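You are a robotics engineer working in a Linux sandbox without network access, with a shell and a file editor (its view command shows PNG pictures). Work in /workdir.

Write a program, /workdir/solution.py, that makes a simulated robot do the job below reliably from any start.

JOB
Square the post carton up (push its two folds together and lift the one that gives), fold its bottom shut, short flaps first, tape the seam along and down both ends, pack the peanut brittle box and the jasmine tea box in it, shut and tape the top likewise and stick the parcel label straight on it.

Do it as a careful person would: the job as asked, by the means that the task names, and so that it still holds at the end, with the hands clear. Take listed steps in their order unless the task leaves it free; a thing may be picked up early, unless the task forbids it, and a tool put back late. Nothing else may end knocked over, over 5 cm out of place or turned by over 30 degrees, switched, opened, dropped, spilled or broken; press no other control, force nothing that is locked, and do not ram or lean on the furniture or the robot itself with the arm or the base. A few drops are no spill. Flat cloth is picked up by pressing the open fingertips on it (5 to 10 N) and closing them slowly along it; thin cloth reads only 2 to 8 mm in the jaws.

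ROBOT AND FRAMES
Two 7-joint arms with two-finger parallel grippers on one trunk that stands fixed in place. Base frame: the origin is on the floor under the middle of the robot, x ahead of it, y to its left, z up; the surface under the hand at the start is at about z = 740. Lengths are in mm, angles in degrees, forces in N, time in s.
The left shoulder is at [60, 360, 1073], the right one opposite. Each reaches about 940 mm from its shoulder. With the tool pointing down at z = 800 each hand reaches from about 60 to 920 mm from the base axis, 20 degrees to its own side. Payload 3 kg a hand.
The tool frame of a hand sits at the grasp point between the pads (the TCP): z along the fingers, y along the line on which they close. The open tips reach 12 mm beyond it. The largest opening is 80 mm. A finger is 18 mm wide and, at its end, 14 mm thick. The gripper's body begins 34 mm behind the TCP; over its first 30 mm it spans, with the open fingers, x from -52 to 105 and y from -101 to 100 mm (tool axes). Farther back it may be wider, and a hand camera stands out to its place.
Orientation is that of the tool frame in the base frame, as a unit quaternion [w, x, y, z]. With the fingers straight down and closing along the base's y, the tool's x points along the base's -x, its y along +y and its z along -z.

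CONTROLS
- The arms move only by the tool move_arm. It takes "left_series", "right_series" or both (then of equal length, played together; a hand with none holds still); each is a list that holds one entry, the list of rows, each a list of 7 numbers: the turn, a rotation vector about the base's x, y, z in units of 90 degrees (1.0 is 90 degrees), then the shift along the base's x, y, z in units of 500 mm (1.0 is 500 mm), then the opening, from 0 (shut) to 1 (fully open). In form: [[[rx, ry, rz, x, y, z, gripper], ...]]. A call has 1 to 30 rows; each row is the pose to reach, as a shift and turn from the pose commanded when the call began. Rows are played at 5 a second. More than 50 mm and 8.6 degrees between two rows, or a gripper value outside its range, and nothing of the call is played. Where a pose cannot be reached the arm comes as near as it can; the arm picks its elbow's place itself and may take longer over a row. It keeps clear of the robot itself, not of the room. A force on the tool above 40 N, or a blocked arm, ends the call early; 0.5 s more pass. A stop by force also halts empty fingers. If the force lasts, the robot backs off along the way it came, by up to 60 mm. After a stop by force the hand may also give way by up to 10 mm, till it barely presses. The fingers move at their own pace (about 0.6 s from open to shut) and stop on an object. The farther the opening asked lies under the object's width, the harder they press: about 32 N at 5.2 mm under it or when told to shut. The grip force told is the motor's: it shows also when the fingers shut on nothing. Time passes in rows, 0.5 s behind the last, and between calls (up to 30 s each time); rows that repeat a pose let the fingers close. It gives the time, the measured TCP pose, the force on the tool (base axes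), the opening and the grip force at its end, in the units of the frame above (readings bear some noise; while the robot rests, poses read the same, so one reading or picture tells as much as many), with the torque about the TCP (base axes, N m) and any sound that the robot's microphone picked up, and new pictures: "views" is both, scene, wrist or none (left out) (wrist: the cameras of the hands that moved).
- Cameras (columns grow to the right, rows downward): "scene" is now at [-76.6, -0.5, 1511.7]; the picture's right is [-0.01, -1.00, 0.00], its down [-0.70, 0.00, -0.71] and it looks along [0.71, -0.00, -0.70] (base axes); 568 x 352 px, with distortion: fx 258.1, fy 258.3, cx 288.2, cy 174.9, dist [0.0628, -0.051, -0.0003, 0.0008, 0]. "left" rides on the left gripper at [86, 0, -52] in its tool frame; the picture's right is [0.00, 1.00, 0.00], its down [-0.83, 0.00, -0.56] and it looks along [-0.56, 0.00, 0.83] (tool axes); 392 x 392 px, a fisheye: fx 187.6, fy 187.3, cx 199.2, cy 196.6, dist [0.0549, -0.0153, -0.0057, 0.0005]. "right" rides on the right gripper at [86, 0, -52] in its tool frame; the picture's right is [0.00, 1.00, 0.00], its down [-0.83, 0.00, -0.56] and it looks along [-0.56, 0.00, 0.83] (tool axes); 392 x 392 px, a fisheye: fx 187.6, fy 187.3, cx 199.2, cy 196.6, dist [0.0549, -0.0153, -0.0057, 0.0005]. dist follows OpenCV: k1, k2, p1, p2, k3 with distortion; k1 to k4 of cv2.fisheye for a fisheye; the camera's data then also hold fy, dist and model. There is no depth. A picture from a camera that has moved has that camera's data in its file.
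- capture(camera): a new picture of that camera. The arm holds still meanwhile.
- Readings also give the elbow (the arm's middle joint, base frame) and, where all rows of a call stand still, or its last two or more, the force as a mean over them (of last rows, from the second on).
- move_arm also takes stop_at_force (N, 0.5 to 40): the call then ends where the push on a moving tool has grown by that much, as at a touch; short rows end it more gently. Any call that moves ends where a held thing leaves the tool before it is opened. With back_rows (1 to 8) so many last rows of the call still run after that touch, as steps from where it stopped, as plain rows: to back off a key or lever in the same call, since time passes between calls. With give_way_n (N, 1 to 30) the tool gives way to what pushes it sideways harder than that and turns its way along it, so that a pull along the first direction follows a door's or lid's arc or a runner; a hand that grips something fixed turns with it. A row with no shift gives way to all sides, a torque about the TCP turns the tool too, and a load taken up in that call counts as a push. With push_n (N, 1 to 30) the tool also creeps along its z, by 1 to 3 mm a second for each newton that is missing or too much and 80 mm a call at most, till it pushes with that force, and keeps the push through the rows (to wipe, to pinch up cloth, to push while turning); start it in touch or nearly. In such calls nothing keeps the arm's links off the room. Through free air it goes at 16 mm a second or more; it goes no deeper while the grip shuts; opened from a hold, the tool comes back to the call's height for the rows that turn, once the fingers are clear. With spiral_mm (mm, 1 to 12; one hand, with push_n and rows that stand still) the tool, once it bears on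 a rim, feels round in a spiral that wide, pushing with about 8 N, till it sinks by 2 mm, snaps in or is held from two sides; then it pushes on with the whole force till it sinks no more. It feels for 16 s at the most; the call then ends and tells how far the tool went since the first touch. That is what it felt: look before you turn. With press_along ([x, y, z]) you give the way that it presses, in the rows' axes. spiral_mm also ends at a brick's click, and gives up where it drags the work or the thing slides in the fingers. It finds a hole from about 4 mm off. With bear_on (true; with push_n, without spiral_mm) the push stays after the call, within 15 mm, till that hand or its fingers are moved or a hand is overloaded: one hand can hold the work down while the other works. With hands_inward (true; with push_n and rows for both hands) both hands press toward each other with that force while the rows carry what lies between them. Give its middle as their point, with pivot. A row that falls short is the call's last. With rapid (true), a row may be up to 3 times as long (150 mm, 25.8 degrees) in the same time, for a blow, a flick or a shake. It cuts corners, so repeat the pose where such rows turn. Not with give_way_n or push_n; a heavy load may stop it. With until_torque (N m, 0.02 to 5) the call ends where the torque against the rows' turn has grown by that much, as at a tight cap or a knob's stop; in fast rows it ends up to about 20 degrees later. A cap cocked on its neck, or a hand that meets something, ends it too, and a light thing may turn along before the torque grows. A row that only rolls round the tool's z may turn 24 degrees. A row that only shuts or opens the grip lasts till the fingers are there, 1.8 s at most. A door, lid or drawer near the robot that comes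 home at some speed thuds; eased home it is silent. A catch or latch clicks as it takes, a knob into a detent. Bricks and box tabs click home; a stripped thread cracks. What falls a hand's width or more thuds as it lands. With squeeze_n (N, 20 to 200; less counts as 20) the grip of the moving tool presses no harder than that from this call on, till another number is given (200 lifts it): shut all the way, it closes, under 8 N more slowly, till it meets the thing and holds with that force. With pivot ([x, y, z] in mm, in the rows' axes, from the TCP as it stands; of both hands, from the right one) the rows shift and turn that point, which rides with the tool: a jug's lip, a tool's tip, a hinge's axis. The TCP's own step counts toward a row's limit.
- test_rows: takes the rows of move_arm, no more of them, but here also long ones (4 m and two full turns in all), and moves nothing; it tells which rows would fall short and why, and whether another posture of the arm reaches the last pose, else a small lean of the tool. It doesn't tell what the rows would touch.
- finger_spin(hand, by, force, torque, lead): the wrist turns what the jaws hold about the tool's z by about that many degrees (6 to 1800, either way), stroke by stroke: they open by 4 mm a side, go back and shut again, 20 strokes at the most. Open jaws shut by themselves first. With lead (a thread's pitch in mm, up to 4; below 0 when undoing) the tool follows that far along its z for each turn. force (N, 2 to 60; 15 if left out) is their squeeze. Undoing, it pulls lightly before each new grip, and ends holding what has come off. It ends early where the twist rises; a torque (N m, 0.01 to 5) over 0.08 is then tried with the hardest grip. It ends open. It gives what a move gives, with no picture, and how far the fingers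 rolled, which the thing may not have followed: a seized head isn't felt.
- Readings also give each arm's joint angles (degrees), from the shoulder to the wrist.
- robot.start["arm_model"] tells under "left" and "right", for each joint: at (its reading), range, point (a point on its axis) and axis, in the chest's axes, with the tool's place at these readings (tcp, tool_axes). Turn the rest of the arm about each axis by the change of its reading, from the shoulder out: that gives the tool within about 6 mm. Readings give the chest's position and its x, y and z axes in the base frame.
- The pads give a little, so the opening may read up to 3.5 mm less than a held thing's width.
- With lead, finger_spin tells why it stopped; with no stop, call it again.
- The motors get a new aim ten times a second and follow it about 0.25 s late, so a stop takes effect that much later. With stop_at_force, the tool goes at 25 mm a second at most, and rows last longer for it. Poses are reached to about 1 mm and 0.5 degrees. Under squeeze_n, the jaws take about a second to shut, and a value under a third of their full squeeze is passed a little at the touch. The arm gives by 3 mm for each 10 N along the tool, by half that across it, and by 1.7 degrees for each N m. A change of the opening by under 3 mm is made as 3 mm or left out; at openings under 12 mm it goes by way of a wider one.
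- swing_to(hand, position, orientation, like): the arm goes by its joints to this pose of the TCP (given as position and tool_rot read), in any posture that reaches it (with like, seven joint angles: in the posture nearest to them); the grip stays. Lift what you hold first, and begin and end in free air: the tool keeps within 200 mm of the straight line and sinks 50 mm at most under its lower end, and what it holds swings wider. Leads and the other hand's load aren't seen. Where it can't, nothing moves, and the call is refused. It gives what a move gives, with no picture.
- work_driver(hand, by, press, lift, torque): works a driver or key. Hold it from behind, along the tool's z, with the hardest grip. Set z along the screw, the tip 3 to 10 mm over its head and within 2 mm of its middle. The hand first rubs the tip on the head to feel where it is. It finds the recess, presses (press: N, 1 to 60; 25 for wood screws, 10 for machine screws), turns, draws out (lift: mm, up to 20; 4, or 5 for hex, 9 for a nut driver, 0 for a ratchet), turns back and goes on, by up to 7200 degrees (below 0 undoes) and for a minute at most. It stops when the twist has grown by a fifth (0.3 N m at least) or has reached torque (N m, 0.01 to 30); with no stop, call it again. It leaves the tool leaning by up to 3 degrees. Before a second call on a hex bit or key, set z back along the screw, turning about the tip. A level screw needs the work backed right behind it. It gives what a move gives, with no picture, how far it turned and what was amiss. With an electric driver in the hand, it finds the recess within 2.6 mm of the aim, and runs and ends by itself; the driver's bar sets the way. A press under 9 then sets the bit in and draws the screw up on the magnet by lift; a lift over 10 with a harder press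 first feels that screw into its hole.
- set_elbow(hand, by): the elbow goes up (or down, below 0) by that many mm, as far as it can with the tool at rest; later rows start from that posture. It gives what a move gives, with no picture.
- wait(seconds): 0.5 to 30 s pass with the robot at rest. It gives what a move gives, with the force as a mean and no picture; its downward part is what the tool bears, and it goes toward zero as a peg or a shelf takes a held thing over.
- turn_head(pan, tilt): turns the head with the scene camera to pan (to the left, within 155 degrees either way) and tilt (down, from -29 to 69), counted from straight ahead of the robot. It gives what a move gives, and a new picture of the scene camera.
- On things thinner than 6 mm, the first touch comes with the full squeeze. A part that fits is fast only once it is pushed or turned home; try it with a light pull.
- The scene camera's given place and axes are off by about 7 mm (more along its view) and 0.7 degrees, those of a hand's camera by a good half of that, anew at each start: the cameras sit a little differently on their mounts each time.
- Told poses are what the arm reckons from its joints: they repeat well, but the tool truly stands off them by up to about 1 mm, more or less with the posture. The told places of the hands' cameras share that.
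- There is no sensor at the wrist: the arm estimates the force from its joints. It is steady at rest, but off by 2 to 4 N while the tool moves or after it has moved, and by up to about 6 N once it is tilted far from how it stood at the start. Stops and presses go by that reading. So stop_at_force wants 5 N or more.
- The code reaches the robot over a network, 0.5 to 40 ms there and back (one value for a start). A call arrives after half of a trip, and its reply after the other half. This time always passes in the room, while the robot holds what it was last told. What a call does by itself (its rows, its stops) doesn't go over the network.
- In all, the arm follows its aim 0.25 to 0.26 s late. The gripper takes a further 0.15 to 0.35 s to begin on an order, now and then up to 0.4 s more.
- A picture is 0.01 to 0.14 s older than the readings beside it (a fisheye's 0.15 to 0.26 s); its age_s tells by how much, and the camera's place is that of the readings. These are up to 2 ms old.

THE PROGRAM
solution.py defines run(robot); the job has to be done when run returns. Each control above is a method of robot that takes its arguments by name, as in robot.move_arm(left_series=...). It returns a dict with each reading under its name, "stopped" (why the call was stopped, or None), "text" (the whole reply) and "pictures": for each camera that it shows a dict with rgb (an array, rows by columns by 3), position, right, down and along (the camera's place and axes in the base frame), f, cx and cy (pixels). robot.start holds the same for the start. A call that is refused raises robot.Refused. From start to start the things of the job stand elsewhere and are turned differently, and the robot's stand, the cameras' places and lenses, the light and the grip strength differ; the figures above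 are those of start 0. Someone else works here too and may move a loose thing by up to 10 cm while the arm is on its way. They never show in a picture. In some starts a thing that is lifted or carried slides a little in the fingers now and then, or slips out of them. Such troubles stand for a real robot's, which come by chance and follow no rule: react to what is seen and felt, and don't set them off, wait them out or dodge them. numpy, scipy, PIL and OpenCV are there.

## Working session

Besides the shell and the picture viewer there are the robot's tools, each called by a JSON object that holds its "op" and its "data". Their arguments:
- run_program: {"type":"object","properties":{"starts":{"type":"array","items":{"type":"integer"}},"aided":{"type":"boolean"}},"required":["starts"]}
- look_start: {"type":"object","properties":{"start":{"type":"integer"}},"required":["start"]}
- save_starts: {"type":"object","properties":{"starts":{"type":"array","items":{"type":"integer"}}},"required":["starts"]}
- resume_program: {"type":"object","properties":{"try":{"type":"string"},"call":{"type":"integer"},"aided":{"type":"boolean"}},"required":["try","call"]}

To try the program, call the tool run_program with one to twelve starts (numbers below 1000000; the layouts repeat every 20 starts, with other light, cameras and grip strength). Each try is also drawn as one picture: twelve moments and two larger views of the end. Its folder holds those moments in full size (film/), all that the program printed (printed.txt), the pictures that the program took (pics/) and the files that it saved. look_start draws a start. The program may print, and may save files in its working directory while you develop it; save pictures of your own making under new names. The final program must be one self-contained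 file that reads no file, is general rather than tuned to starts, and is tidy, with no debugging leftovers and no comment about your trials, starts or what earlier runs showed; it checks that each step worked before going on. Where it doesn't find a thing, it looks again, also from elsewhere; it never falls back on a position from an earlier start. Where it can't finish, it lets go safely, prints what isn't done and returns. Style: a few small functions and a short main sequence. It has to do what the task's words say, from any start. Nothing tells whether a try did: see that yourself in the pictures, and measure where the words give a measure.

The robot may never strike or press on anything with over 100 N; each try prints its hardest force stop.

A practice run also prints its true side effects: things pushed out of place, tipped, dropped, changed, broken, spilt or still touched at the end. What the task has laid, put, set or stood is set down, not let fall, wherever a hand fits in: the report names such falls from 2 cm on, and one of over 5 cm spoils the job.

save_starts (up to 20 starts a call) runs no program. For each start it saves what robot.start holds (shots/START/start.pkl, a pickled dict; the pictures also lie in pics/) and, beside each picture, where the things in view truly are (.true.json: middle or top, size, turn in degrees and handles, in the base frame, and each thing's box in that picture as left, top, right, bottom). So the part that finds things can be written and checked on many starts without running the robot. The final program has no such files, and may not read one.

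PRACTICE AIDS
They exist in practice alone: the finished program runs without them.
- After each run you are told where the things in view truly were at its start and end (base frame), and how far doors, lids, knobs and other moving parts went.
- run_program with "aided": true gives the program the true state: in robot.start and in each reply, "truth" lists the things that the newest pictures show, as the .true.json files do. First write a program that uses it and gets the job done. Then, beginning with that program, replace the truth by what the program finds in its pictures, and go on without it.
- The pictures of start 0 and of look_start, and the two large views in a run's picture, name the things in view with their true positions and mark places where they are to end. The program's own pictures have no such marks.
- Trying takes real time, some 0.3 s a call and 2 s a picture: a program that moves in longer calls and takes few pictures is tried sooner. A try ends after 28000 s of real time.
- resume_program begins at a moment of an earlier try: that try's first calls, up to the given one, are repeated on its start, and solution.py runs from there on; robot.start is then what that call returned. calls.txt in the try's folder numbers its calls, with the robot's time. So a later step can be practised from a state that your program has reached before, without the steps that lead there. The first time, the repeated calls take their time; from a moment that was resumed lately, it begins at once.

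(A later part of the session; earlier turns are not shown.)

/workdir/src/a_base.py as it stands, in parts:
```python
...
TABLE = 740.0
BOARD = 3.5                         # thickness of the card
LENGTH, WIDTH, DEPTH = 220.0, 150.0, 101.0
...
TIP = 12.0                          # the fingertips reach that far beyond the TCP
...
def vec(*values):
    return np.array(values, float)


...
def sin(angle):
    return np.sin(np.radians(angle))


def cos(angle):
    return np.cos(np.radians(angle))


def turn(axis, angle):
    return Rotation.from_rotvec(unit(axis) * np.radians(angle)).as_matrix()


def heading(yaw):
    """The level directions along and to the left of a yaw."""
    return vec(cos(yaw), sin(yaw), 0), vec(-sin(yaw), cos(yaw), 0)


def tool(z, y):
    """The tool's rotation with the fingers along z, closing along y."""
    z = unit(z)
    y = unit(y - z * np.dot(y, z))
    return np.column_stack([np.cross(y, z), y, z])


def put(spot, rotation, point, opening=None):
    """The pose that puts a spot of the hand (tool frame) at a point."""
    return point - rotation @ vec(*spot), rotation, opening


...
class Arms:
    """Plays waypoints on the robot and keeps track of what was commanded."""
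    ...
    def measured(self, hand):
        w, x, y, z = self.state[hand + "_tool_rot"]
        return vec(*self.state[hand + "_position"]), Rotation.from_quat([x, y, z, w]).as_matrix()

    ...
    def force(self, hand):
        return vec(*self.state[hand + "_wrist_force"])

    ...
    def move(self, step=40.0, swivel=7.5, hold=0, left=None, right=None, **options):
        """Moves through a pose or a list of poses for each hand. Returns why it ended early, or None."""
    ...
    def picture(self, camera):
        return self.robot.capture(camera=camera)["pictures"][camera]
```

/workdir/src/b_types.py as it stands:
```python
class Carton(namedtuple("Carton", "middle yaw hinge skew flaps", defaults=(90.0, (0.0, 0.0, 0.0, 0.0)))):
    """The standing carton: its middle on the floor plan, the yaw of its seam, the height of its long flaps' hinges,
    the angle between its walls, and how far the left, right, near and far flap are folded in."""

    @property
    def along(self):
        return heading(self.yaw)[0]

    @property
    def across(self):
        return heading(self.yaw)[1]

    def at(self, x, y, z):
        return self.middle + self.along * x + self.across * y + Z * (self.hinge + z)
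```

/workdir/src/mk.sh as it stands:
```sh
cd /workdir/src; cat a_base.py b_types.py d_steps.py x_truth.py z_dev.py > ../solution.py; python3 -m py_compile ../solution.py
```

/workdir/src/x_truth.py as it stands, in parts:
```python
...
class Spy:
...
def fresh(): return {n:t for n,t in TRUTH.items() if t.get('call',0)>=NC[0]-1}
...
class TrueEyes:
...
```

```bash
cd /workdir; cat src/d_steps.py; cat src/x_truth.py src/z_dev.py
```

```text
# ---------------------------------------------------------------- moving about

DOWN = tool(-Z, Y)
CLEAR = 1090.0                      # at this height a hand is clear of everything on the table
PARKED = {"left": (vec(380, 330, 1120), DOWN, None), "right": (vec(380, -560, 1120), DOWN, None)}
POSTURE = {                         # joint angles that keep each task away from the joints' ends
    "left parked": [-5, 0, 0, 135, 0, 45, 0], "right parked": [-30, 0, 0, 135, 0, 45, -30],
    "pinch": [80, 45, -10, 105, -115, 70, 68], "fold": [19, 42, 16, 96, 108, 61, -144],
    "hold seam": [89, 44, -39, 85, -21, 37, 78], "hold side": [43, 44, 0, 81, 59, 35, -91],
    "gun": [-14, 37, 6, 79, 82, 96, 61], "above": [0, 20, 10, 100, 0, 60, -70],
    "left clamp": [34, 43, 4, 93, 97, 44, -132], "right clamp": [4, 32, -23, 115, 70, 87, -149],
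}


def park(arms, hand):
    arms.rise(hand, CLEAR)
    arms.swing(hand, PARKED[hand], POSTURE[hand + " parked"])


def leaning(along, angle):
    """Fingers down and closing along the carton; the hand leans to the right, which raises its camera."""
    return turn(along, angle) @ tool(-Z, along)


def from_side(along, side, pitch):
    """Pointing across the carton from its left (side 1) or right (-1), pitched down, the camera below."""
    return tool(-Z * sin(pitch) - np.cross(Z, along) * side * cos(pitch), along * side)


# ---------------------------------------------------------------- squaring up

def slide(arms, start, goal):
    """Drags the flat carton under two fingertips. A place is (middle, yaw)."""
    def hands(place, height):
        ahead, left = heading(place[1])
        return {hand: (place[0] + left * side * 130 + Z * (TABLE + height), tool(-Z, ahead), 0)
                for hand, side in zip(HANDS, (1, -1))}
    arms.go(**hands(start, 120))
    arms.go(step=20, **hands(start, 32))
    arms.go(step=4, hold=2, **hands(start, 19))
    arms.go(step=8, swivel=2, hold=2, **hands(goal, 19))
    arms.go(step=20, **hands(goal, 120))


def square_up(arms, middle, yaw):
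    """Pushes the folds together, lifts the right one and bends the walls past square so that they stay up."""
    ahead, left = heading(yaw)
    upright = tool(-Z, ahead)
    by_left = middle + left * 200 + Z * (TABLE + 14), upright, 0
    by_right = middle - left * 201 + Z * (TABLE + 15), upright, 0
    arms.go(left=shifted(by_left, Z * 90), right=shifted(by_right, Z * 90))
    arms.go(left=shifted(by_left, Z * 10), right=shifted(by_right, Z * 10), step=20)
    arms.go(left=by_left, right=by_right, step=4, hold=1)
    arms.touch("right", shifted(by_right, left * 40), 7)
    arms.go(left=shifted(by_left, -left * 12), right=shifted(arms.pose["right"], left * 12 + Z * 12), step=3, hold=2)

    def heel(angle):        # the left fold moves right as the walls rise, which makes room for the left hand
        return middle + left * (191 - min(80, WIDTH * (1 - cos(angle)))) + Z * (TABLE + BOARD)

    def crest(angle):       # the right fold
        return heel(angle) - left * (LENGTH + WIDTH * cos(angle) + BOARD * sin(angle)) + Z * WIDTH * sin(angle)

    def stop(angle, press=0):
        lean = np.interp(angle, [42, 72], [0, 28])
        point = heel(angle) - left * (lean / 3 * cos(angle) - BOARD * sin(angle) + press) + Z * (lean / 3 * sin(angle) - 1.5)
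        return put((-9, 0, TIP), turn(ahead, -lean) @ upright, point)

    def lifter(angle, press=0):
        return put((9, 0, TIP), upright, crest(angle) + left * press - Z * 3)

    def fork(angle, press=0, away=0):   # the open fingers stand astride the right fold
        away += max(0, 14 * (np.tan(np.radians(max(0, angle - 90))) - np.tan(np.radians(12))))
        point = crest(angle) + left * (70 / cos(12) - away) + Z * (BOARD - press)
        return put((0, 35, TIP), tool(left * sin(12) - Z * cos(12), left), point, 70)

    def squeeze(angle):
        return np.interp(angle, [8, 20, 40], [12, 3, 2])

    def weight(angle):
        return np.interp(angle, [16, 30, 62, 76, 100, 115], [0, -2, -2, 4, 4, 0])

    angles = [6, 8, 10, 13, 16, 20, 25, 30, 35, 40, 45, 50, 55, 58]
    arms.go(left=[stop(a, squeeze(a)) for a in angles], right=[lifter(a, squeeze(a)) for a in angles], hold=1)
    angles = np.linspace(52, 16, 8)
    arms.go(left=[stop(a) for a in angles], right=[lifter(a) for a in angles])
    arms.go(right=[lifter(16, -8), shifted(lifter(16, -8), Z * 90), shifted(fork(16, 0, 10), Z * 90), shifted(fork(16, 0, 10), Z * 30)])
    arms.go(right=[fork(16, 0, 10), fork(16)], step=6)
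    angles = np.r_[np.linspace(20, 55, 9), np.linspace(59, 78, 6)]
    arms.go(left=[stop(a, 2) for a in angles], right=[fork(a, weight(a)) for a in angles], hold=1)
    angles = np.linspace(81, 93, 5)
    arms.go(left=[shifted(stop(78, 2), left * 80 * (cos(78) - cos(a))) for a in angles],
            right=[fork(a, weight(a)) for a in angles], hold=1)
    p, r, _ = arms.pose["left"]
    arms.go(left=[(p + left * 10 + Z * 40, r, 0), (p + left * 30 + Z * 130, upright, 0), (p + left * 150 + Z * 250, upright, 0)], step=30)
    for _ in range(2):
        arms.go(right=[fork(a, weight(a)) for a in np.linspace(96, 133, 10)], hold=10)
        arms.go(right=[fork(a, np.interp(a, [100, 130], [-2, 0])) for a in np.linspace(130, 92, 8)], hold=1)
    arms.go(right=[fork(a, np.interp(a, [84, 90], [-8, -4])) for a in np.linspace(90, 75, 6)] + [fork(75, -60, 10)], hold=1, step=10)


def stand_up(arms, eyes, middle, goal):
    """Takes the lying carton by its upper flap and stands it bottom up at the goal (middle, yaw)."""
    floor, yaw, skew = eyes.lying(middle)
    ahead, left = heading(yaw)
    edge = floor - left * WIDTH * cos(skew) - ahead * (DEPTH / 2 + FLAP) + Z * (TABLE + 5.5 + WIDTH * sin(skew))
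    hold = tool(turn(Z, -15) @ ahead, Z)
    pinch = edge + ahead * 10, hold, 40
    arms.go(right=shifted(arms.pose["right"], -Y * 250))
    arms.swing("left", shifted(pinch, -hold[:, 2] * 60 + Y * 60 + Z * 80), POSTURE["pinch"])
    arms.go(left=[shifted(pinch, -hold[:, 2] * 45), pinch], step=15)
    arms.grip("left", 0)
    if not 1.5 < arms.width("left") < 7:
        raise Failed("the flap is not in the fingers")
    along, across = heading(goal[1])
    quarter = goal[1] + 90 - yaw
    rim = goal[0] + across * SIDE - along * WIDTH / 2 * cos(skew) + Z * (TABLE + 2 * FLAP + DEPTH - 10)

    def tipped(point, angle, swung):
        return point, turn(Z, swung) @ turn(left, angle) @ hold, 0

    p = pinch[0]
    arms.go(left=[tipped(p + Z * 40, 0, 0), tipped(p + Z * 150 + left * 30, 25, 0), tipped(p + Z * 210 + left * 60, 60, 20),
                  tipped(rim + Z * 90, 90, quarter)])
    arms.go(left=tipped(rim + Z * 12, 90, quarter), step=20)
    arms.touch("left", tipped(rim - Z * 12, 90, quarter), 5)
    arms.grip("left", 32)
    park(arms, "left")


# ---------------------------------------------------------------- folding an end shut

def crease_short(arms, box, end):
    """Rolls a short flap (end 1: far, -1: near) over under a fingertip on its edge."""
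    rotation = leaning(box.along, 20)

    def on_edge(angle, lift=0):
        point = box.at(end * (END - FLAP * sin(angle)), 10, FLAP * cos(angle) + 1.5 * sin(angle) - SHORT_DROP + lift)
        return put((-9, -end * 47, TIP), rotation, point, 80)

    arms.go(right=on_edge(0, 50))
    arms.go(right=on_edge(0, 9), step=20)
    felt = arms.touch("right", on_edge(0, -10)) - 12
    arms.go(right=[on_edge(a, felt * cos(a)) for a in np.linspace(0, 93, 16)], hold=2)
    arms.go(right=[on_edge(a, felt * cos(a)) for a in np.linspace(93, 40, 6)] + [on_edge(37, 60)], hold=1)


def overbend_short(arms, box, end):
    """Presses a creased short flap into the carton, so that it springs back less."""
    rotation = tool(-Z * cos(10) - box.along * end * sin(10), box.along)

    def on_face(angle, lift=0):
        radius, spot = (43, 54) if angle < 80 else (29, 40)
        point = box.at(end * (END - radius * sin(angle) + 1.75 * cos(angle)), 0,
                       radius * cos(angle) + 1.75 * sin(angle) - SHORT_DROP + lift)
        return put((0, -end * spot, TIP), rotation, point, 80)

    arms.go(right=on_face(48, 100))
    arms.go(right=on_face(48, 6), step=20)
    arms.go(right=[on_face(a) for a in np.linspace(48, 126, 14)], hold=5)
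    arms.go(right=[on_face(a) for a in np.linspace(126, 60, 10)], hold=1)
    arms.go(right=on_face(60, 110))


def fold_left_flap(arms, eyes, box):
    """The long flaps jam on raised short ones, so the right hand keeps those down until the left flap traps them."""
    def on_shorts(lift):
        return put((-9, 0, TIP), leaning(box.along, 20), box.at(0, 4, lift - SHORT_DROP), 80)

    def on_edge(angle, lift=0, away=0):
        point = box.at(-92, SIDE - FLAP * sin(angle) + away, FLAP * cos(angle) + 1.75 * sin(angle) + lift)
        return put((9, 47, TIP - 10), from_side(box.along, 1, np.interp(angle, [45, 85], [0, 25])), point, 80)

    start = box.flaps[0]
    arms.swing("left", on_edge(start, 70, 90), POSTURE["fold"])
    box = eyes.standing(box)
    arms.go(right=on_shorts(130))
    arms.go(right=on_shorts(42), step=15)
    arms.go(right=on_shorts(1), step=5, hold=2)
    arms.go(left=[on_edge(start, 30), on_edge(start, 10)], step=20)
    felt = arms.touch("left", on_edge(start, -10)) - 12.5
    arms.go(left=[on_edge(a, np.interp(a, [15, 35], [felt, 0])) for a in np.arange(start, 44, 3)], hold=2)
    arms.go(right=[on_shorts(30), on_shorts(160)], step=12)
    arms.go(left=[on_edge(a) for a in np.linspace(45, 91, 12)], hold=2)
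    arms.go(left=[on_edge(a) for a in np.linspace(90, 30, 9)] + [on_edge(30, 40, 40), on_edge(30, 120, 160)])


def fold_right_flap(arms, box):
    def on_edge(angle, lift=0):
        point = box.at(0, FLAP * sin(angle) - SIDE, FLAP * cos(angle) + 1.75 * sin(angle) + lift)
        return put((np.interp(angle, [60, 90], [0, -3]), 0, TIP), leaning(box.along, 20), point, 80)

    start = box.flaps[1]
    arms.go(right=on_edge(start, 50))
    arms.go(right=on_edge(start, 12), step=15)
    felt = arms.touch("right", on_edge(start, -8)) - 11
    arms.go(right=[on_edge(a, np.interp(a, [15, 35, 80, 90], [felt, -1, 0, 2])) for a in np.arange(start, 91, 4)], hold=2)
    arms.go(right=[on_edge(a) for a in np.linspace(90, 30, 9)] + [on_edge(30, 80)])


def hold_seam(arms, eyes, box):
    """The left hand presses both long flaps shut at the near end."""
    def astride(lift, opening):
        return put((9, 0, TIP), tool(box.along * sin(50) - Z * cos(50), box.across), box.at(-85, 0, 1.75 + lift), opening)

    arms.swing("left", shifted(astride(130, 76), -box.along * 60), POSTURE["hold seam"])
    box = eyes.standing(box)
    arms.go(left=astride(80, 76))
    arms.go(left=astride(55, 76), step=15)
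    arms.go(left=[astride(*a) for a in ((40, 70), (30, 56), (20, 46), (10, 40), (2, 40), (-5, 40))], step=4, hold=2)
    arms.bear_down("left", 22)
    return box


def shut(arms, eyes, box):
    for fold in crease_short, overbend_short:
        for end in -1, 1:
            box = eyes.standing(box)
            fold(arms, box, end)
    fold_left_flap(arms, eyes, box)
    box = eyes.standing(box)
    fold_right_flap(arms, box)
    return eyes.standing(hold_seam(arms, eyes, box))


# ---------------------------------------------------------------- taping

GRIP, ROLLER = vec(-42, -17, 0), vec(141.5, -50.5, 0)   # in the gun's frame: x to its head, z up as it lies


def take_gun(arms, eyes):
    arms.rise("right", CLEAR)
    centre, yaw = eyes.gun()
    grasp = centre + turn(Z, yaw) @ GRIP, turn(Z, yaw) @ DOWN, 50
    arms.go(right=[(grasp[0] * vec(1, 1, 0) + Z * 1000, *grasp[1:]), shifted(grasp, Z * 60)])
    arms.go(right=grasp, step=15)
    arms.grip("right", 0)
    arms.rise("right", CLEAR, step=25)
    if not 18 < arms.width("right") < 26:
        raise Failed("the gun is not in the fingers")
    return grasp


def put_gun_back(arms, grasp):
    grasp = opened(grasp, 0)
    arms.go(right=(grasp[0] * vec(1, 1, 0) + Z * 1000, *grasp[1:]), step=25, swivel=5)
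    arms.go(right=shifted(grasp, Z * 12), step=20)
    arms.move(right=shifted(grasp, -Z * 3), step=3, stop_at_force=6)
    arms.grip("right", 50)
    arms.rise("right", CLEAR)


def gun_at(box, x, z, slope):
    """The right hand's pose with the roller's axis at that place and the gun pointing at that slope."""
    head = -box.along * cos(slope) + Z * sin(slope)
    gun = np.column_stack([head, np.cross(-box.across, head), -box.across])
    return box.at(x, 0, z) + gun @ (GRIP - ROLLER), gun @ DOWN, 0


def hold_side(arms, box):
    """The left hand leaves the seam to the gun and bears on the flap beside it."""
    def beside(lift):
        return put((9, 0, TIP), from_side(box.along, 1, 45), box.at(10, 60, 1.75 + lift), 80)

    held = arms.pose["left"]
    arms.go(left=[shifted(held, Z * 20 - box.along * 20), shifted(held, Z * 90 - box.along * 60 + box.across * 140)], step=20)
    arms.swing("left", shifted(beside(70), box.across * 90), POSTURE["hold side"])
    arms.go(left=beside(10), step=20)
    arms.go(left=beside(-5), step=2, hold=1)
    arms.bear_down("left", 24)


def tape(arms, eyes, box):
    """Up the far wall, along the seam, down the near wall, and cut."""
    grasp = take_gun(arms, eyes)
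    arms.go(right=shifted(gun_at(box, 110, 90, -90), -box.across * 120), step=25, swivel=5)
    arms.swing("right", gun_at(box, 120, 70, -90), POSTURE["gun"])
    arms.go(right=[gun_at(box, 138, 25, -90), gun_at(box, 138, -50, -90)], step=15)
    arms.go(right=gun_at(box, 121, -50, -90), step=3, hold=3)
    note(arms, "far wall")
    arms.go(right=[gun_at(box, 121, -4, -90)] + [gun_at(box, 111 + 10 * cos(a), 14 * sin(a) - 2, -90 - a / 8) for a in np.linspace(15, 90, 8)]
            + [gun_at(box, 70, 12, -102)], step=4, hold=1)
    note(arms, "top")
    hold_side(arms, box)
    arms.go(right=[gun_at(box, -40, 12, -102), gun_at(box, -105, 11, -135)], step=5, swivel=2, hold=1)
    note(arms, "end")
    finish_tape(arms, eyes, box, grasp)


def finish_tape(arms, eyes, box, grasp):
    arms.go(right=[gun_at(box, -111 - 11 * sin(a), 13 * cos(a) - 2, -135 - a / 9) for a in np.linspace(0, 90, 8)], step=3)
    arms.go(right=gun_at(box, -122, -58, -145), step=3, hold=2)
    note(arms, "near wall")
    arms.go(right=gun_at(box, -127, -58, -115), swivel=2, hold=2)
    note(arms, "cut")
    arms.go(right=gun_at(box, -160, -58, -115), step=4)
    arms.go(right=shifted(gun_at(box, -160, 60, -110), -box.across * 120), step=10)
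    note(arms, "away")
    put_gun_back(arms, grasp)
    arms.go(left=shifted(arms.pose["left"], Z * 60 + box.across * 40), step=20)


# ---------------------------------------------------------------- turning over

def turn_over(arms, eyes, box, goal):
    """Clamps the long walls between the hands and rolls the carton end over end onto the goal (middle, yaw)."""
    def hands(place, height, pitch, roll=0, gap=-3.0):
        along, across = heading(place[1])
        edge = 9 * min(1, pitch / 5) * (1 if roll else -1)
        return {hand: put((edge, 0, TIP), turn(across, -roll) @ from_side(along, side, -pitch if roll == 180 else pitch),
                          place[0] + across * side * (WIDTH / 2 + BOARD + gap) + Z * height, 80)
                for hand, side in zip(HANDS, (1, -1))}

    def through(poses):
        return {hand: [p[hand] for p in poses] for hand in HANDS}

    low = TABLE + 108
    arms.rise("left", box.hinge + 100)
    box = eyes.standing(box)
    here = box.middle, box.yaw
    for hand, pose in hands(here, low + 160, 48, gap=90).items():
        arms.swing(hand, pose, POSTURE[hand + " clamp"])
    arms.go(step=25, **through([hands(here, low + 90, 48, gap=25), hands(here, low, 48, gap=15)]))
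    arms.go(step=2, hold=2, **hands(here, low, 48))
    note(arms, "clamp")
    arms.go(step=10, swivel=4, **through([hands(here, low + 30, 48)] + [hands(here, low + 90, a) for a in (30, 15, 5, 0)]))
    note(arms, "up")
    arms.go(swivel=6, **through([hands(here, low + 90, 0, a) for a in (60, 120, 180)]))
    note(arms, "rolled")
    down = TABLE + box.hinge + 1.75 - low
    arms.go(step=10, swivel=4, **through([hands(here, low + 90, a, 180) for a in (5, 15, 30)] + [hands(goal, down + 50, 48, 180), hands(goal, down + 8, 48, 180)]))
    arms.go(step=2, hold=2, **hands(goal, down, 48, 180))
    note(arms, "down")
    arms.go(step=3, **hands(goal, down, 48, 180, 12))
    arms.go(**through([hands(goal, down + 40, 48, 180, 30), hands(goal, down + 230, 48, 180, 90)]))
    for hand in HANDS:
        park(arms, hand)
    return Carton(*goal, TABLE + 1.75 + DEPTH)


np.set_printoptions(precision=1, suppress=True, linewidth=160)
import json as _json
def note(arms,tag):
    s=arms.state; print(' ',tag,'#%d'%NC[0],'FL',arms.force('left'),'FR',arms.force('right'),'MR',s['right_moment'],'w',s['right_grip_width'],*[v for k,v in s.items() if 'sound' in k])
NC=[0]; TRUTH={}; LOG=[]
class Spy:
    def __init__(s,r):
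        s.r=r; s.start=r.start; s.Refused=r.Refused
        for t in r.start.get('truth') or []: TRUTH[t['name']]=t
    def __getattr__(s,n):
        def f(**k):
            NC[0]+=1; r=getattr(s.r,n)(**k)
            for t in r.get('truth') or []: TRUTH[t['name']]=dict(t,call=NC[0])
            return r
        return f
def fresh(): return {n:t for n,t in TRUTH.items() if t.get('call',0)>=NC[0]-1}
def true_box(T,hinge):
    F=vec(1,1,0); P=lambda n: vec(*T['post carton '+n]['centre'])*F
    w=[T[n]['now'] if 'back' not in n else 180-T[n]['now'] for n in('post carton left wall','post carton right wall','post carton back wall') if n in T]
    w=w[0] if w else 89.3
    g=T['post carton inside']; ax,lt=heading(g['yaw']); c=vec(*g['top'])*F
    if 'post carton' in T: c=vec(*T['post carton']['centre'])*F; sg=np.sign((vec(*g['top'])-c)@lt); c=c+turn(Z,sg*w)@ax*75+lt*sg*1.75
    yaw=(g['yaw']+90)%180-90; e='bottom' if hinge>900 else 'top'; ax,lt=heading(yaw); fl=[None]*4
    for n,t in T.items():
        if n.endswith(e+' flap'):
            d=vec(*t['centre'])*F-c; k=(0 if d@lt>0 else 1) if ('front' in n or 'back' in n) else (3 if d@ax>0 else 2); fl[k]=t['now']
    return Carton(c,yaw,hinge,w,tuple(fl))
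class TrueEyes:
    def __init__(s,arms): s.arms=arms
    def snap(s,hand='right'):
        s.arms.picture('scene'); s.arms.picture(hand); return fresh()
    def above(s,middle,yaw,top):
        ax,lt=heading(yaw); s.arms.rise('right',top+40)
        s.arms.go(right=(middle-lt*70+Z*(top+140),leaning(ax,20),80),hold=2)
    def flat(s):
        g=TRUTH['post carton']; yaw=g['yaw']+90; return vec(*g['centre'][:2],0)-heading(yaw)[1]*75,yaw
    def lying(s,m):
        s.above(m,0,900); T=s.snap(); g=TRUTH['post carton']
        w=[T[n]['now'] if 'back' not in n else 180-T[n]['now'] for n in('post carton left wall','post carton right wall','post carton back wall') if n in T][0]
        print('lying #%d'%NC[0],g['centre'],g['yaw']+90,w); return vec(*g['centre'][:2],0),g['yaw']+90,w
    def standing(s,box):
        s.above(box.middle,box.yaw,box.hinge+75); T=s.snap(); b=true_box(T,box.hinge)
        b=b._replace(flaps=tuple(o if f is None else f for f,o in zip(b.flaps,box.flaps)))
        print('box #%d'%NC[0],b.middle[:2],b.yaw,round(b.skew,1),b.flaps); return b
    def gun(s):
        s.arms.picture('scene'); g=TRUTH['red tape gun']; return vec(*g['centre']),g['yaw']
def run(robot):
    arms=Arms(Spy(robot)); eyes=TrueEyes(arms)
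    m,yaw=eyes.flat(); spot=vec(615,-305,0); work=vec(595,-245,0),0.
    try:
        slide(arms,(m,yaw),(spot,0)); square_up(arms,spot,0); stand_up(arms,eyes,spot,work)
        box=shut(arms,eyes,Carton(*work,917.)); tape(arms,eyes,box)
        box=turn_over(arms,eyes,box,(vec(590,-220,0),-3.)); eyes.standing(box)
    except Failed as e: print('FAILED #%d'%NC[0],e); arms.picture('scene')
```

```bash
cd /workdir; cat dev/sq.py; cat runs/037_start19/printed.txt | cut -c1-220 | tail -40
```

```text
def flat(b):
    g=b.truth['post carton']; c=V(*g['centre']); c[2]=740
    a=np.radians(g['yaw']+90); fw=V(np.cos(a),np.sin(a),0); return c-np.cross(Z,fw)*75,fw
def slide(b,m,fw,m1,fw1):
    P=lambda m,fw,s,z:(m+np.cross(Z,fw)*s*130+Z*z,frame(-Z,fw),0)
    b.go(left=P(m,fw,1,90),right=P(m,fw,-1,90))
    b.go(left=P(m,fw,1,32),right=P(m,fw,-1,32),step=20)
    b.go(left=P(m,fw,1,19),right=P(m,fw,-1,19),step=4,hold=2); st(b,'press')
    b.go(left=P(m1,fw1,1,19),right=P(m1,fw1,-1,19),step=8,turn=2,hold=2); st(b,'slid')
    b.go(left=P(m1,fw1,1,80),right=P(m1,fw1,-1,80),step=20)
def square(b,m,fw):
    lt=np.cross(Z,fw); e=-lt
    R0=frame(-Z,fw)
    pl=m+lt*(185+15)+Z*14; pr=m-lt*(185+16)+Z*15
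    b.go(left=(pl+Z*70,R0,0),right=(pr+Z*70,R0,0))
    b.go(left=(pl+Z*10,R0),right=(pr+Z*10,R0),step=20)
    b.go(left=(pl,R0),right=(pr,R0),step=4,hold=1)
    b.go(right=(pr+lt*40,R0),step=3,stop_at_force=7)
    p0=b.cmd['right'][0]; q0=b.cmd['left'][0]
    A0=q0+e*9; A0[2]=743.5
    def stop(f,A,d=0):
        tau=np.interp(f,[42,72],[0,28]); s=tau/3
        return at(A+e*(s*cd(f)-3.5*sd(f)+d)+Z*(s*sd(f)-1.5),rot(fw,-tau)@R0,(-9,0,12))
    corner=lambda f,A: A+e*(220+150*cd(f)+3.5*sd(f))+Z*150*sd(f)
    d=12
    b.go(right=(p0+lt*d+Z*12,R0),left=(q0-lt*d,R0),step=3,hold=2)
    dd=lambda x: np.interp(x,[0,8,20,40],[d,d,3,2])
    A=lambda f: A0+e*min(80,150*(1-cd(f)))
    fs=[6,8,10,13,16,20,25,30,35,40,45,50,55,58]
    b.go(left=[stop(f,A(f),dd(f)) for f in fs],right=[at(corner(f,A(f))-e*dd(f)-Z*3,R0,(9,0,12)) for f in fs],hold=1); st(b,58)
    fs=np.linspace(52,16,8)
    b.go(left=[stop(f,A(f)) for f in fs],right=[at(corner(f,A(f))-Z*3,R0,(9,0,12)) for f in fs])
    p=b.cmd['right'][0]; b.go(right=[(p+e*8,R0),(p+e*8+Z*90,R0)]); st(b,'rest')
    t=12;w=70; zt=-sd(t)*e-cd(t)*Z; RV=frame(zt,lt)
    def vee(f,A,press=0,out=0):
        C=corner(f,A)+e*(out+max(0,14*(np.tan(np.radians(f-90))-np.tan(np.radians(t))))*(f>90))+Z*(3.5-press)
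        return at(C-e*w/cd(t),RV,(0,w/2,12),w/80)
    v=vee(16,A(16),0,10); b.go(right=[(v[0]+Z*90,RV,w/80),(v[0]+Z*30,RV)]); b.go(right=v,step=8)
    b.go(right=vee(16,A(16)),step=5); st(b,'in')
    pr=lambda f: np.interp(f,[16,30,62,76,100,115],[0,-2,-2,4,4,0])
    for fs in np.linspace(20,55,9),np.linspace(59,78,6):
        b.go(right=[vee(f,A(f),pr(f)) for f in fs],left=[stop(f,A(f),2) for f in fs],hold=1); st(b,fs[-1])
    fs=np.linspace(81,93,5)
    p,R=b.cmd['left']
    b.go(right=[vee(f,A(f),pr(f)) for f in fs],left=[(p+lt*80*(cd(78)-cd(f)),R) for f in fs],hold=1); st(b,fs[-1])
    p,R=b.cmd['left']; b.go(left=[(p+lt*10+Z*40,R),(p+lt*30+Z*130,R0),(p+lt*150+Z*200,R0)],step=30)
    for k in range(2):
        b.go(right=[vee(f,A(f),pr(f)) for f in np.linspace(96,133,10)],hold=10); st(b,133)
        b.go(right=[vee(f,A(f),np.interp(f,[100,130],[-2,0])) for f in np.linspace(130,92,8)],hold=1); st(b,92)
    b.go(right=[vee(f,A(f),np.interp(f,[84,90],[-8,-4])) for f in np.linspace(90,75,6)]+[vee(75,A(90),-60,10)],hold=1,step=10); st(b,'rel')
def run(robot):
    b=Bot(robot); m,fw=flat(b); m1=m+V(-10,-10,0); slide(b,m,fw,m1,rot(Z,3)@fw); square(b,m1,rot(Z,3)@fw)
FAILED #15 stopped in row 9 (left hand): the force on the tool passed its limit at 40 N (the readings are from after the stop); the commanded pose is now the measured one
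```

```bash
cd /workdir; ls runs | tail -8; ls runs/037_start19 runs/037_start19/film runs/037_start19/pics; cut -c1-260 runs/037_start19/calls.txt | tail -20; cat dev/mont.py dev/crop.py dev/cam.py; cat dev/lib0.py
```

```text
030_start19
031_start19
032_start19
033_start19
034_start19
035_start19
036_start19
037_start19
runs/037_start19:
calls.txt
film
film.png
pics
printed.txt
solution.py

runs/037_start19/film:
00_0s.png
01_7s.png
02_7s.png
03_12s.png
04_18s.png
05_18s.png
06_24s.png
07_24s.png
08_30s.png
09_32s.png
10_32s.png
11_32s.png

runs/037_start19/pics:
000_left.json
000_left.png
000_right.json
000_right.png
000_scene.json
000_scene.png
021_scene.json
021_scene.png
1 3.4 s move_arm
2 4.9 s move_arm
3 6.6 s move_arm
4 8.3 s move_arm
5 10.0 s move_arm
6 10.9 s move_arm
7 12.2 s move_arm
8 13.5 s move_arm
9 15.8 s move_arm
10 17.9 s move_arm
11 21.4 s move_arm
12 23.5 s move_arm
13 27.8 s move_arm
14 29.7 s move_arm
15 31.9 s move_arm
16 32.0 s capture
import sys
from PIL import Image
# mont.py out cols scale rot files...
out,cols,sc,rot=sys.argv[1],int(sys.argv[2]),float(sys.argv[3]),int(sys.argv[4]); fs=sys.argv[5:]
ims=[Image.open(f).convert('RGB') for f in fs]
ims=[(i.rotate(rot) if i.width==i.height else i) for i in ims]
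ims=[i.resize((int(i.width*sc),int(i.height*sc)),Image.LANCZOS) for i in ims]
w=max(i.width for i in ims);h=max(i.height for i in ims)
M=Image.new('RGB',(w*cols,h*((len(ims)+cols-1)//cols)))
for k,i in enumerate(ims): M.paste(i,((k%cols)*w,(k//cols)*h))
M.save(out)
import sys
from PIL import Image
# crop.py out cols scale x0 y0 x1 y1 files...
out,cols,sc=sys.argv[1],int(sys.argv[2]),float(sys.argv[3]); box=tuple(map(int,sys.argv[4:8])); fs=sys.argv[8:]
ims=[Image.open(f).convert('RGB').crop(box) for f in fs]
ims=[i.resize((int(i.width*sc),int(i.height*sc)),Image.LANCZOS) for i in ims]
w,h=ims[0].size
M=Image.new('RGB',(w*cols,h*((len(ims)+cols-1)//cols)))
for k,i in enumerate(ims): M.paste(i,((k%cols)*w,(k//cols)*h))
M.save(out)
import numpy as np, cv2, json
def load(path):
    path=path.replace('.png',''); d=json.load(open(path+'.json')); d={k:(np.array(v) if isinstance(v,list) else v) for k,v in d.items()}
    d['rgb']=cv2.imread(path+'.png')[...,::-1].copy(); return d
def project(c,P):
    P=np.asarray(P,float)-c['position']; x,y,z=P@c['right'],P@c['down'],P@c['along']; k=c['dist']
    if c['model']=='fisheye':
        r=np.hypot(x,y)+1e-9; t=np.arctan2(r,z); t2=t*t; s=t*(1+t2*(k[0]+t2*(k[1]+t2*(k[2]+t2*k[3]))))/r; u,v=x*s,y*s
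    else:
        x,y=x/z,y/z; r2=x*x+y*y; s=1+r2*(k[0]+r2*(k[1]+r2*k[4])); u=x*s+2*k[2]*x*y+k[3]*(r2+2*x*x); v=y*s+k[2]*(r2+2*y*y)+2*k[3]*x*y
    return np.stack([u*c['f']+c['cx'],v*c['fy']+c['cy']],-1)
def ray(c,uv):
    uv=np.asarray(uv,float).reshape(-1,1,2); K=np.array([[c['f'],0,c['cx']],[0,c['fy'],c['cy']],[0,0,1]])
    n=(cv2.fisheye.undistortPoints(uv,K,np.array(c['dist'],float)) if c['model']=='fisheye' else cv2.undistortPoints(uv,K,np.array(c['dist'],float))).reshape(-1,2)
    d=n[:,:1]*c['right']+n[:,1:]*c['down']+c['along']; return d/np.linalg.norm(d,axis=1,keepdims=True)
def rectify(c,o,a,b,ar,br,res=1.0,grid=0):
    """plane o + a*A + b*B; a -> columns, b -> rows upward"""
    A=np.arange(ar[0],ar[1],res); B=np.arange(br[1],br[0],-res)
    P=o+A[None,:,None]*a+B[:,None,None]*b; uv=project(c,P).astype(np.float32)
    im=cv2.remap(c['rgb'],uv[...,0],uv[...,1],cv2.INTER_CUBIC)
    if grid:
        ov=im.copy()
        for g in range(int(np.ceil(ar[0]/grid))*grid,int(ar[1]),grid):
            x=int(round((g-ar[0])/res)); cv2.line(ov,(x,0),(x,im.shape[0]),(0,255,255),1)
        for g in range(int(np.ceil(br[0]/grid))*grid,int(br[1]),grid):
            y=int(round((br[1]-g)/res)); cv2.line(ov,(0,y),(im.shape[1],y),(0,255,255),1)
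        im=cv2.addWeighted(im,.75,ov,.25,0)
        for g in range(int(np.ceil(ar[0]/grid))*grid,int(ar[1]),grid): cv2.putText(im,str(g),(int((g-ar[0])/res),12),0,.35,(255,255,0))
        for g in range(int(np.ceil(br[0]/grid))*grid,int(br[1]),grid): cv2.putText(im,str(g),(0,int((br[1]-g)/res)),0,.35,(255,255,0))
    return im
def save(p,im): cv2.imwrite(p,np.ascontiguousarray(im[...,::-1]))
def gam(im,g=.6): return (255*(im/255.)**g).astype(np.uint8)
import numpy as np, cv2, json
from scipy.spatial.transform import Rotation as Rot, Slerp
np.set_printoptions(precision=1, suppress=True, linewidth=160)
def V(*a): return np.array(a, float)
def unit(v): v=np.asarray(v,float); return v/np.linalg.norm(v)
def rot(axis, deg): return Rot.from_rotvec(unit(axis)*np.radians(deg)).as_matrix()
def q2R(q): return Rot.from_quat([q[1],q[2],q[3],q[0]]).as_matrix()
def R2q(R): q=Rot.from_matrix(R).as_quat(); return [float(q[3]),float(q[0]),float(q[1]),float(q[2])]
X,Y,Z=np.eye(3)
DOWN=np.diag([-1.,1,-1])
def frame(z,y):
    z=unit(z); y=unit(np.asarray(y,float)-z*np.dot(y,z)); return np.column_stack([np.cross(y,z),y,z])
class Bot:
    def __init__(s, robot):
        s.r=robot; s.last=robot.start; s.cmd={}; s.g={}; s.truth={}
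        for h in('left','right'):
            s.sync(h); s.g[h]=min(1,s.last[h+'_grip_width']/80)
            if s.last[h+'_gripper_force']>5: s.g[h]=0
        s.note(s.last)
    def note(s,r):
        if 'left_position' in r: s.last=r
        for t in (r.get('truth') or []): s.truth[t['name']]=t
        return r
    def pos(s,h): return V(*s.last[h+'_position'])
    def R(s,h): return q2R(s.last[h+'_tool_rot'])
    def F(s,h): return V(*s.last[h+'_wrist_force'])
    def sync(s,h): s.cmd[h]=(s.pos(h),s.R(h))
    def play(s, paths, views='none', **kw):
        """paths: hand -> list of (p,R,g), dense"""
        n=max(len(p) for p in paths.values())
        paths={h:list(p)+[p[-1]]*(n-len(p)) for h,p in paths.items()}
        for i in range(0,n,30):
            a={}
            for h,P in paths.items():
                p0,R0=s.cmd[h]
                a[h+'_series']=[[[*map(float,Rot.from_matrix(R@R0.T).as_rotvec()/(np.pi/2)),*map(float,(p-p0)/500),float(g)] for p,R,g in P[i:i+30]]]
            r=s.note(s.r.move_arm(views=views if i+30>=n else 'none',**a,**kw))
            for h,P in paths.items():
                p,R,g=P[min(n,i+30)-1]; s.cmd[h]=(p,R); s.g[h]=g
            short=[v for k,v in r.items() if 'out of reach' in k]
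            if short and not r['stopped']: r['stopped']='SHORT '+short[0]
            if r['stopped']:
                s.sync('left'); s.sync('right'); print('STOP',r['stopped'][:110]); break
        return r
    def go(s, left=None, right=None, step=40, turn=7.5, hold=0, **kw):
        """each: list of waypoints (p,R[,g]) or a single one"""
        T={h:(w if isinstance(w,list) else [w]) for h,w in(('left',left),('right',right)) if w is not None}
        m=max(len(w) for w in T.values())
        cur={h:(*s.cmd[h],s.g[h]) for h in T}; out={h:[] for h in T}
        for k in range(m):
            nxt={}
            for h,w in T.items():
                e=w[min(k,len(w)-1)]; e=tuple(e)+(None,)*(3-len(e))
                nxt[h]=tuple(c if x is None else x for x,c in zip(e,cur[h]))
            n=1
            for h in T:
                n=max(n,int(np.ceil(np.linalg.norm(nxt[h][0]-cur[h][0])/step)),int(np.ceil(np.degrees(Rot.from_matrix(nxt[h][1]@cur[h][1].T).magnitude())/turn)))
            for h in T:
                rv=Rot.from_matrix(nxt[h][1]@cur[h][1].T).as_rotvec()
                for i in range(1,n+1):
                    t=i/n; out[h].append((cur[h][0]+(nxt[h][0]-cur[h][0])*t,Rot.from_rotvec(rv*t).as_matrix()@cur[h][1],nxt[h][2]))
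            cur=nxt
        for h in T: out[h]+=[out[h][-1]]*hold
        return s.play(out,**kw)
    def cap(s,c): return s.note(s.r.capture(camera=c))['pictures'][c]
    def show(s,tag=''):
        L=s.last
        print(tag,'t',L['time_s'],*[f"| {h[0]} {s.pos(h)} err {np.linalg.norm(s.pos(h)-s.cmd[h][0]):.1f} F {s.F(h)} w {L[h+'_grip_width']}" for h in('left','right')])
CAM_P=V(86,0,-52); CAM_A=unit([-.5624,0,.8269])
def look_pose(target, along, dist, y):
    """tool pose whose camera looks at target along `along`, with tool y ~ y"""
    C=frame(along,y); R=C@frame(CAM_A,Y).T
    return np.asarray(target)-unit(along)*dist-R@CAM_P, R
def tr(b,tag=''):
    r=b.note(b.r.capture(camera='scene')); T={t['name']:t for t in r['truth']}
    o=[]
    for n,t in sorted(T.items()):
        if 'now' in t: o.append(''.join(w[0] for w in n.split()[2:])+':%g'%t['now'])
        elif n in('post carton','red tape gun'): o.append('%s %s y%g t%g'%(n.split()[-1],[int(x) for x in t['centre']],t['yaw'],t['tilt']))
    print(tag,'t=%.1f'%b.last['time_s'],' '.join(o)); return T
def ang(b):
    r=b.note(b.r.capture(camera='scene')); T={t['name']:t for t in r['truth']}
    return [T[n]['now'] for n in ('post carton left wall','post carton right wall','post carton back wall') if n in T][:1], T.get('post carton',{}).get('tilt')
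def gunR(s,al):
    u=s*np.cos(np.radians(al))+Z*np.sin(np.radians(al)); w=np.cross(Z,s); return np.column_stack([u,np.cross(w,u),w])
G2T=np.column_stack([-X,Y,-Z])
GRIP=V(-42,-17,0); ROLLER=V(141.5,-50.5,0)
def gunpose(roller,s,al):
    G=gunR(s,al); return roller+G@(GRIP-ROLLER),G@G2T
def gun(b):
    r=b.note(b.r.capture(camera='right')); t=[t for t in r['truth'] if 'gun' in t['name']]
    if not t: return None
    t=t[0]; R=b.R('right'); p=b.pos('right'); return R.T@(V(*t['centre'])-p), R.T@(V(*t['handles'][0])-p)
```

View /workdir/runs/037_start19/film.png

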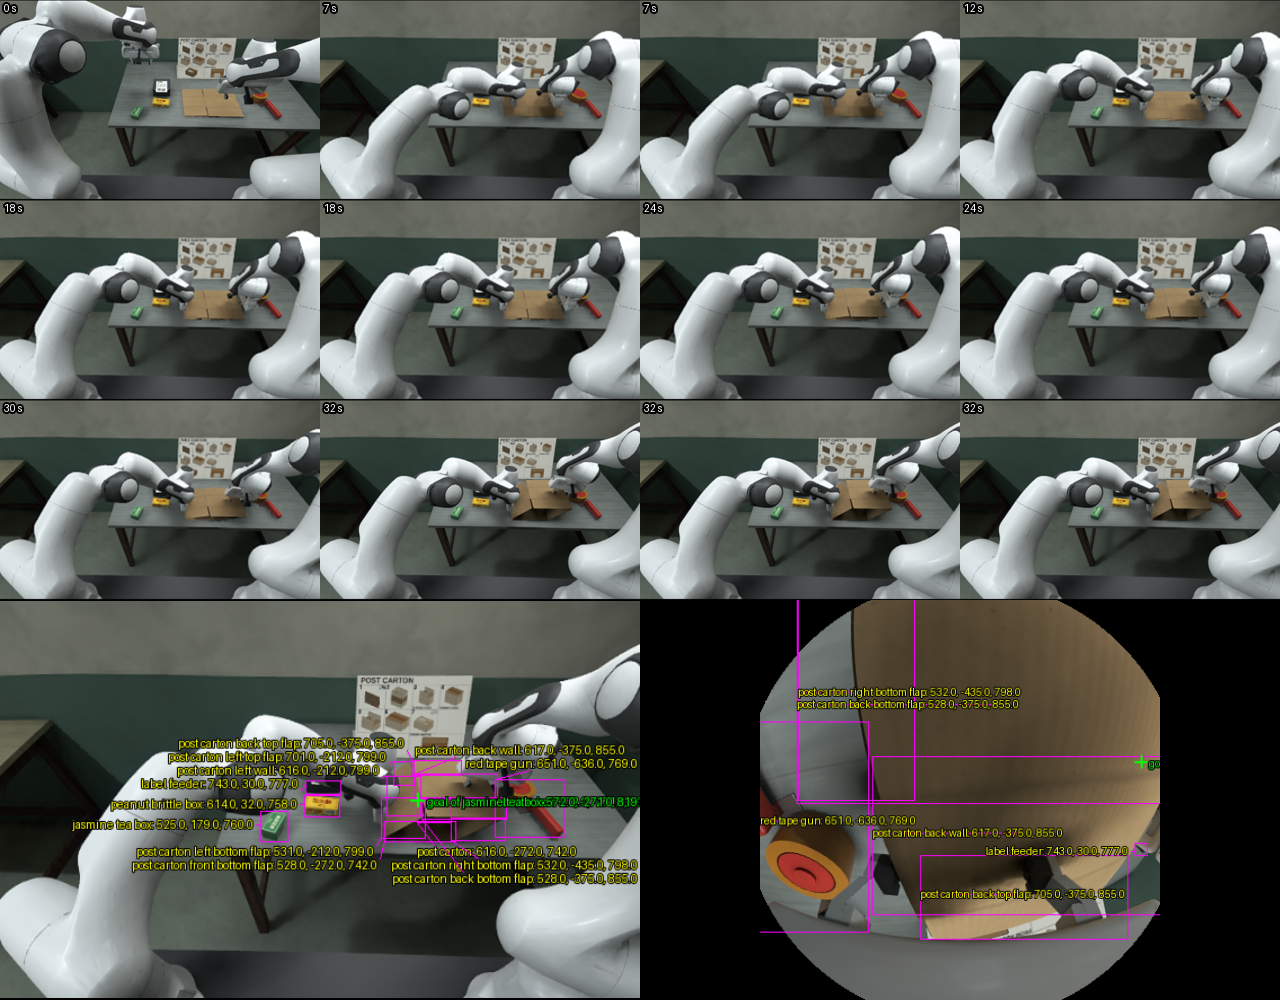

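```bash
cd /workdir; python3 -c "
from PIL import Image
print(Image.open('runs/037_start19/film/08_30s.png').size)"; python3 dev/crop.py /tmp/m.png 2 2.6 220 70 500 250 runs/037_start19/film/05_18s.png runs/037_start19/film/07_24s.png runs/037_start19/film/08_30s.png runs/037_start19/film/09_32s.png; head -12 runs/031_start19/printed.txt | cut -c1-200; grep -n "def run" -A12 runs/031_start19/solution.py | cut -c1-220
```

```text
(640, 400)
l t173 phi [87.4] [602.0, -348.0, 866.0] -6.0 90 bbf:43.9 btf:1.7 lbf:83.8 rbf:88.6 FL [ 3.   0.5 -1.4] FR [ 0.6 -0.3 -0.5]
STOP stopped in row 5 (right hand): the force on the tool changed by as much as was asked; the commanded pose now l
3.1236885505691134
90 t182 phi [89.3] [602.0, -349.0, 866.0] -6.0 90 bbf:38.8 fbf:89.9 lbf:89.7 rbf:89.7 FL [ 5.3 -0.5 -1.6] FR [ 0.3 -2.2  4.5]
rel t190 phi [89.0] [601.0, -350.0, 866.0] -7.0 90 bbf:38.8 fbf:45.5 lbf:87.4 rbf:86.9 FL [ 3.6 -0.8  0.4] FR [ 1.2  0.5 -1.1]
[-0.6  0.1 -0.8]
[113, 81, -87, 88, 59, 41, 28]
h4 t200 phi [89.4] [601.0, -351.0, 866.0] -7.0 90 bbf:82.3 fbf:82.5 lbf:89.3 rbf:89.3 FL [0.7 0.4 3. ] FR [ 1.4 -0.7 -0.6]
STOP stopped in row 8 (left hand): the force on the tool changed by as much as was asked; the commanded pose now li
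 t 202.6 | l [ 523.3 -264.5  937.5] err 0.0 F [-1.3  0.8  2.6] w 39.6 | r [ 612.7 -660.   918.6] err 0.0 F [ 1.4 -0.9 -0.4] w 47.7
[-0.6 -1.3  4.1]
held t203 phi [89.4] [601.0, -351.0, 866.0] -7.0 90 bbf:86.5 fbf:86.3 lbf:89.5 rbf:89.5 FL [-1.3  0.8  2.6] FR [ 1.4 -0.9 -0.4]
136:def run(robot):
137-    b=Bot(robot); hz=913; H=917
138-    W,ax,w=carton(st(b,'l')); lt=np.cross(Z,ax)
139-    p,R=b.cmd['left']; b.go(left=(p+lt*100+Z*60,R))
140-    R=rot(ax,20)@frame(-Z,ax)
141-    E=lambda a,up=0: at(W-lt*(76.75-75*sd(a))+Z*(H+75*cd(a)+1.75*sd(a)+up),R,(np.interp(a,[60,90],[0,-3]),0,12),1)
142-    b.go(right=E(0,40)); b.go(right=E(0,10),step=15)
143-    b.go(right=E(0,-8),step=3,stop_at_force=6); h=b.pos('right')[2]-E(0)[0][2]; print(h)
144-    pre=lambda a: np.interp(a,[0,15,35,80,90],[h-3,h-3,-1,0,2])
145-    b.go(right=[E(a,pre(a)) for a in np.linspace(0,90,19)],hold=2); st(b,90)
146-    b.go(right=[E(a) for a in np.linspace(90,40,8)]+[E(40,80)],hold=1)
147-    g=b.truth['red tape gun']; c=V(*g['centre']); u=rot(Z,g['yaw'])@X; G=np.column_stack([u,np.cross(Z,u),Z]); pg=c+G@GRIP; Rg=G@G2T
148-    b.go(right=[(E(40,130)[0]-Y*150,R),(pg+Z*150,Rg,.6)])
```

View /tmp/m.png

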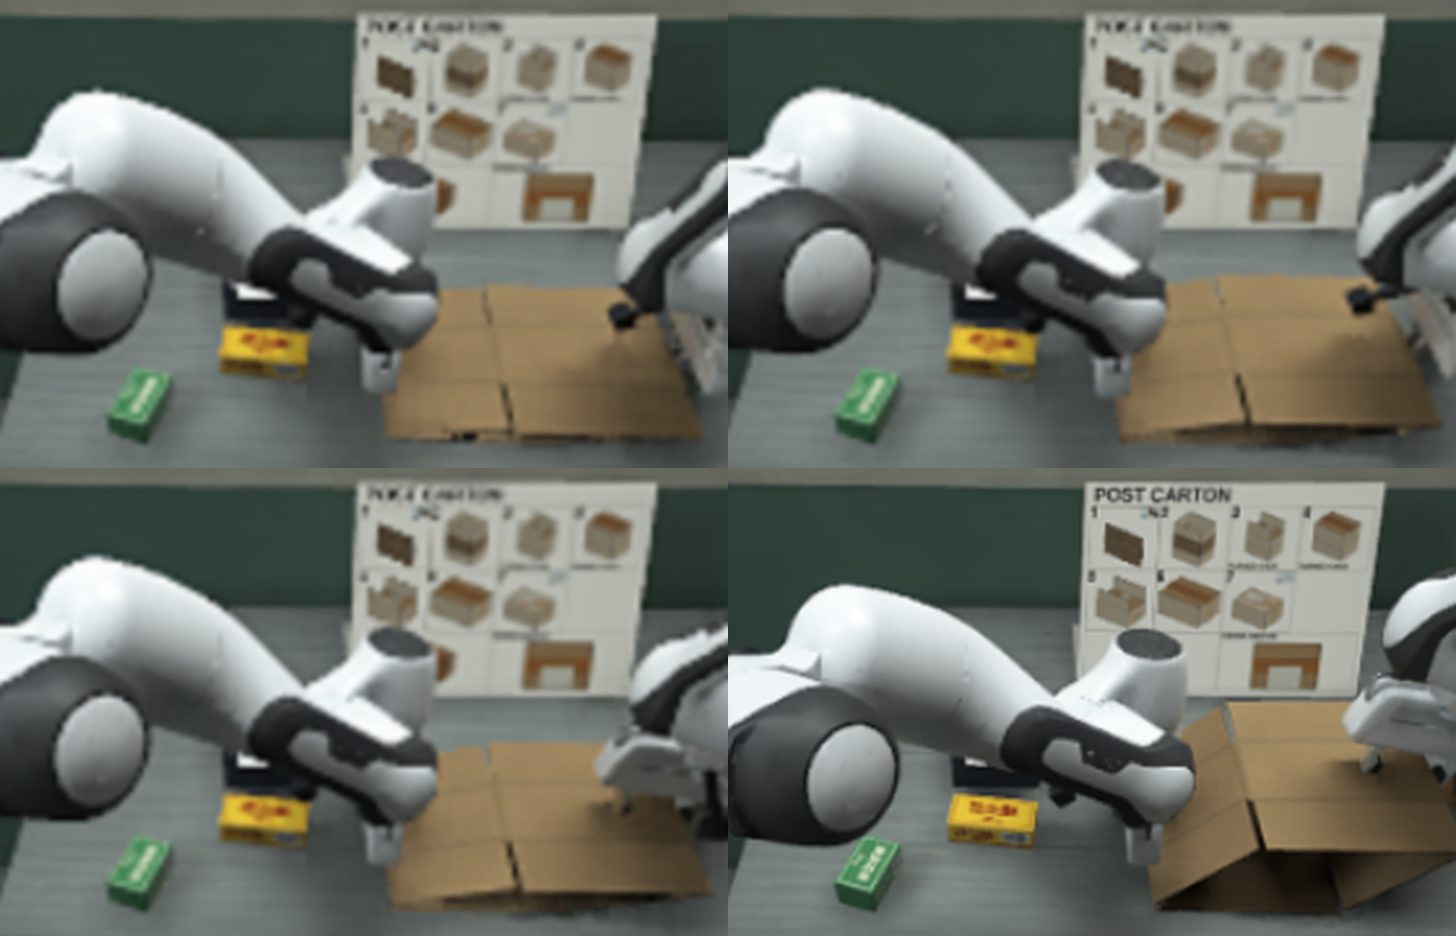

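```bash
cd /workdir; cat > src/z_dev.py <<'EOF'
def run(robot):
    arms=Arms(Spy(robot)); eyes=TrueEyes(arms)
    middle=vec(615,-305,0); ahead,left=heading(0); upright=tool(-Z,ahead)
    def heel(angle): return middle + left * (191 - min(80, WIDTH * (1 - cos(angle)))) + Z * (TABLE + BOARD)
    def crest(angle): return heel(angle) - left * (LENGTH + WIDTH * cos(angle) + BOARD * sin(angle)) + Z * WIDTH * sin(angle)
    def stop(angle, press=0):
        lean = np.interp(angle, [42, 72], [0, 28])
        point = heel(angle) - left * (lean / 3 * cos(angle) - BOARD * sin(angle) + press) + Z * (lean / 3 * sin(angle) - 1.5)
        return put((-9, 0, TIP), turn(ahead, -lean) @ upright, point)
    def fork(angle, press=0, away=0):
        away += max(0, 14 * (np.tan(np.radians(max(0, angle - 90))) - np.tan(np.radians(12))))
        point = crest(angle) + left * (70 / cos(12) - away) + Z * (BOARD - press)
        return put((0, 35, TIP), tool(left * sin(12) - Z * cos(12), left), point, 70)
    def weight(angle): return np.interp(angle, [16, 30, 62, 76, 100, 115], [0, -2, -2, 4, 4, 0])
    print(arms.state['left_joint angles'],arms.state['right_joint angles'])
    for a in np.r_[np.linspace(20, 55, 9), np.linspace(59, 78, 6)]:
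        r=arms.move(left=stop(a,2),right=fork(a,weight(a)),hold=2)
        arms.picture('scene'); T=fresh(); w=[T[n]['now'] for n in('post carton left wall','post carton right wall','post carton back wall') if n in T]
        print(round(a),w[:1],arms.force('left'),arms.force('right'),arms.measured('left')[0]-stop(a,2)[0],arms.measured('right')[0]-fork(a,weight(a))[0],T.get('post carton',{}).get('centre'),arms.state['left_joint angles'])
        if r: print(r); break
EOF
sh src/mk.sh
```

```text
(no output)
```

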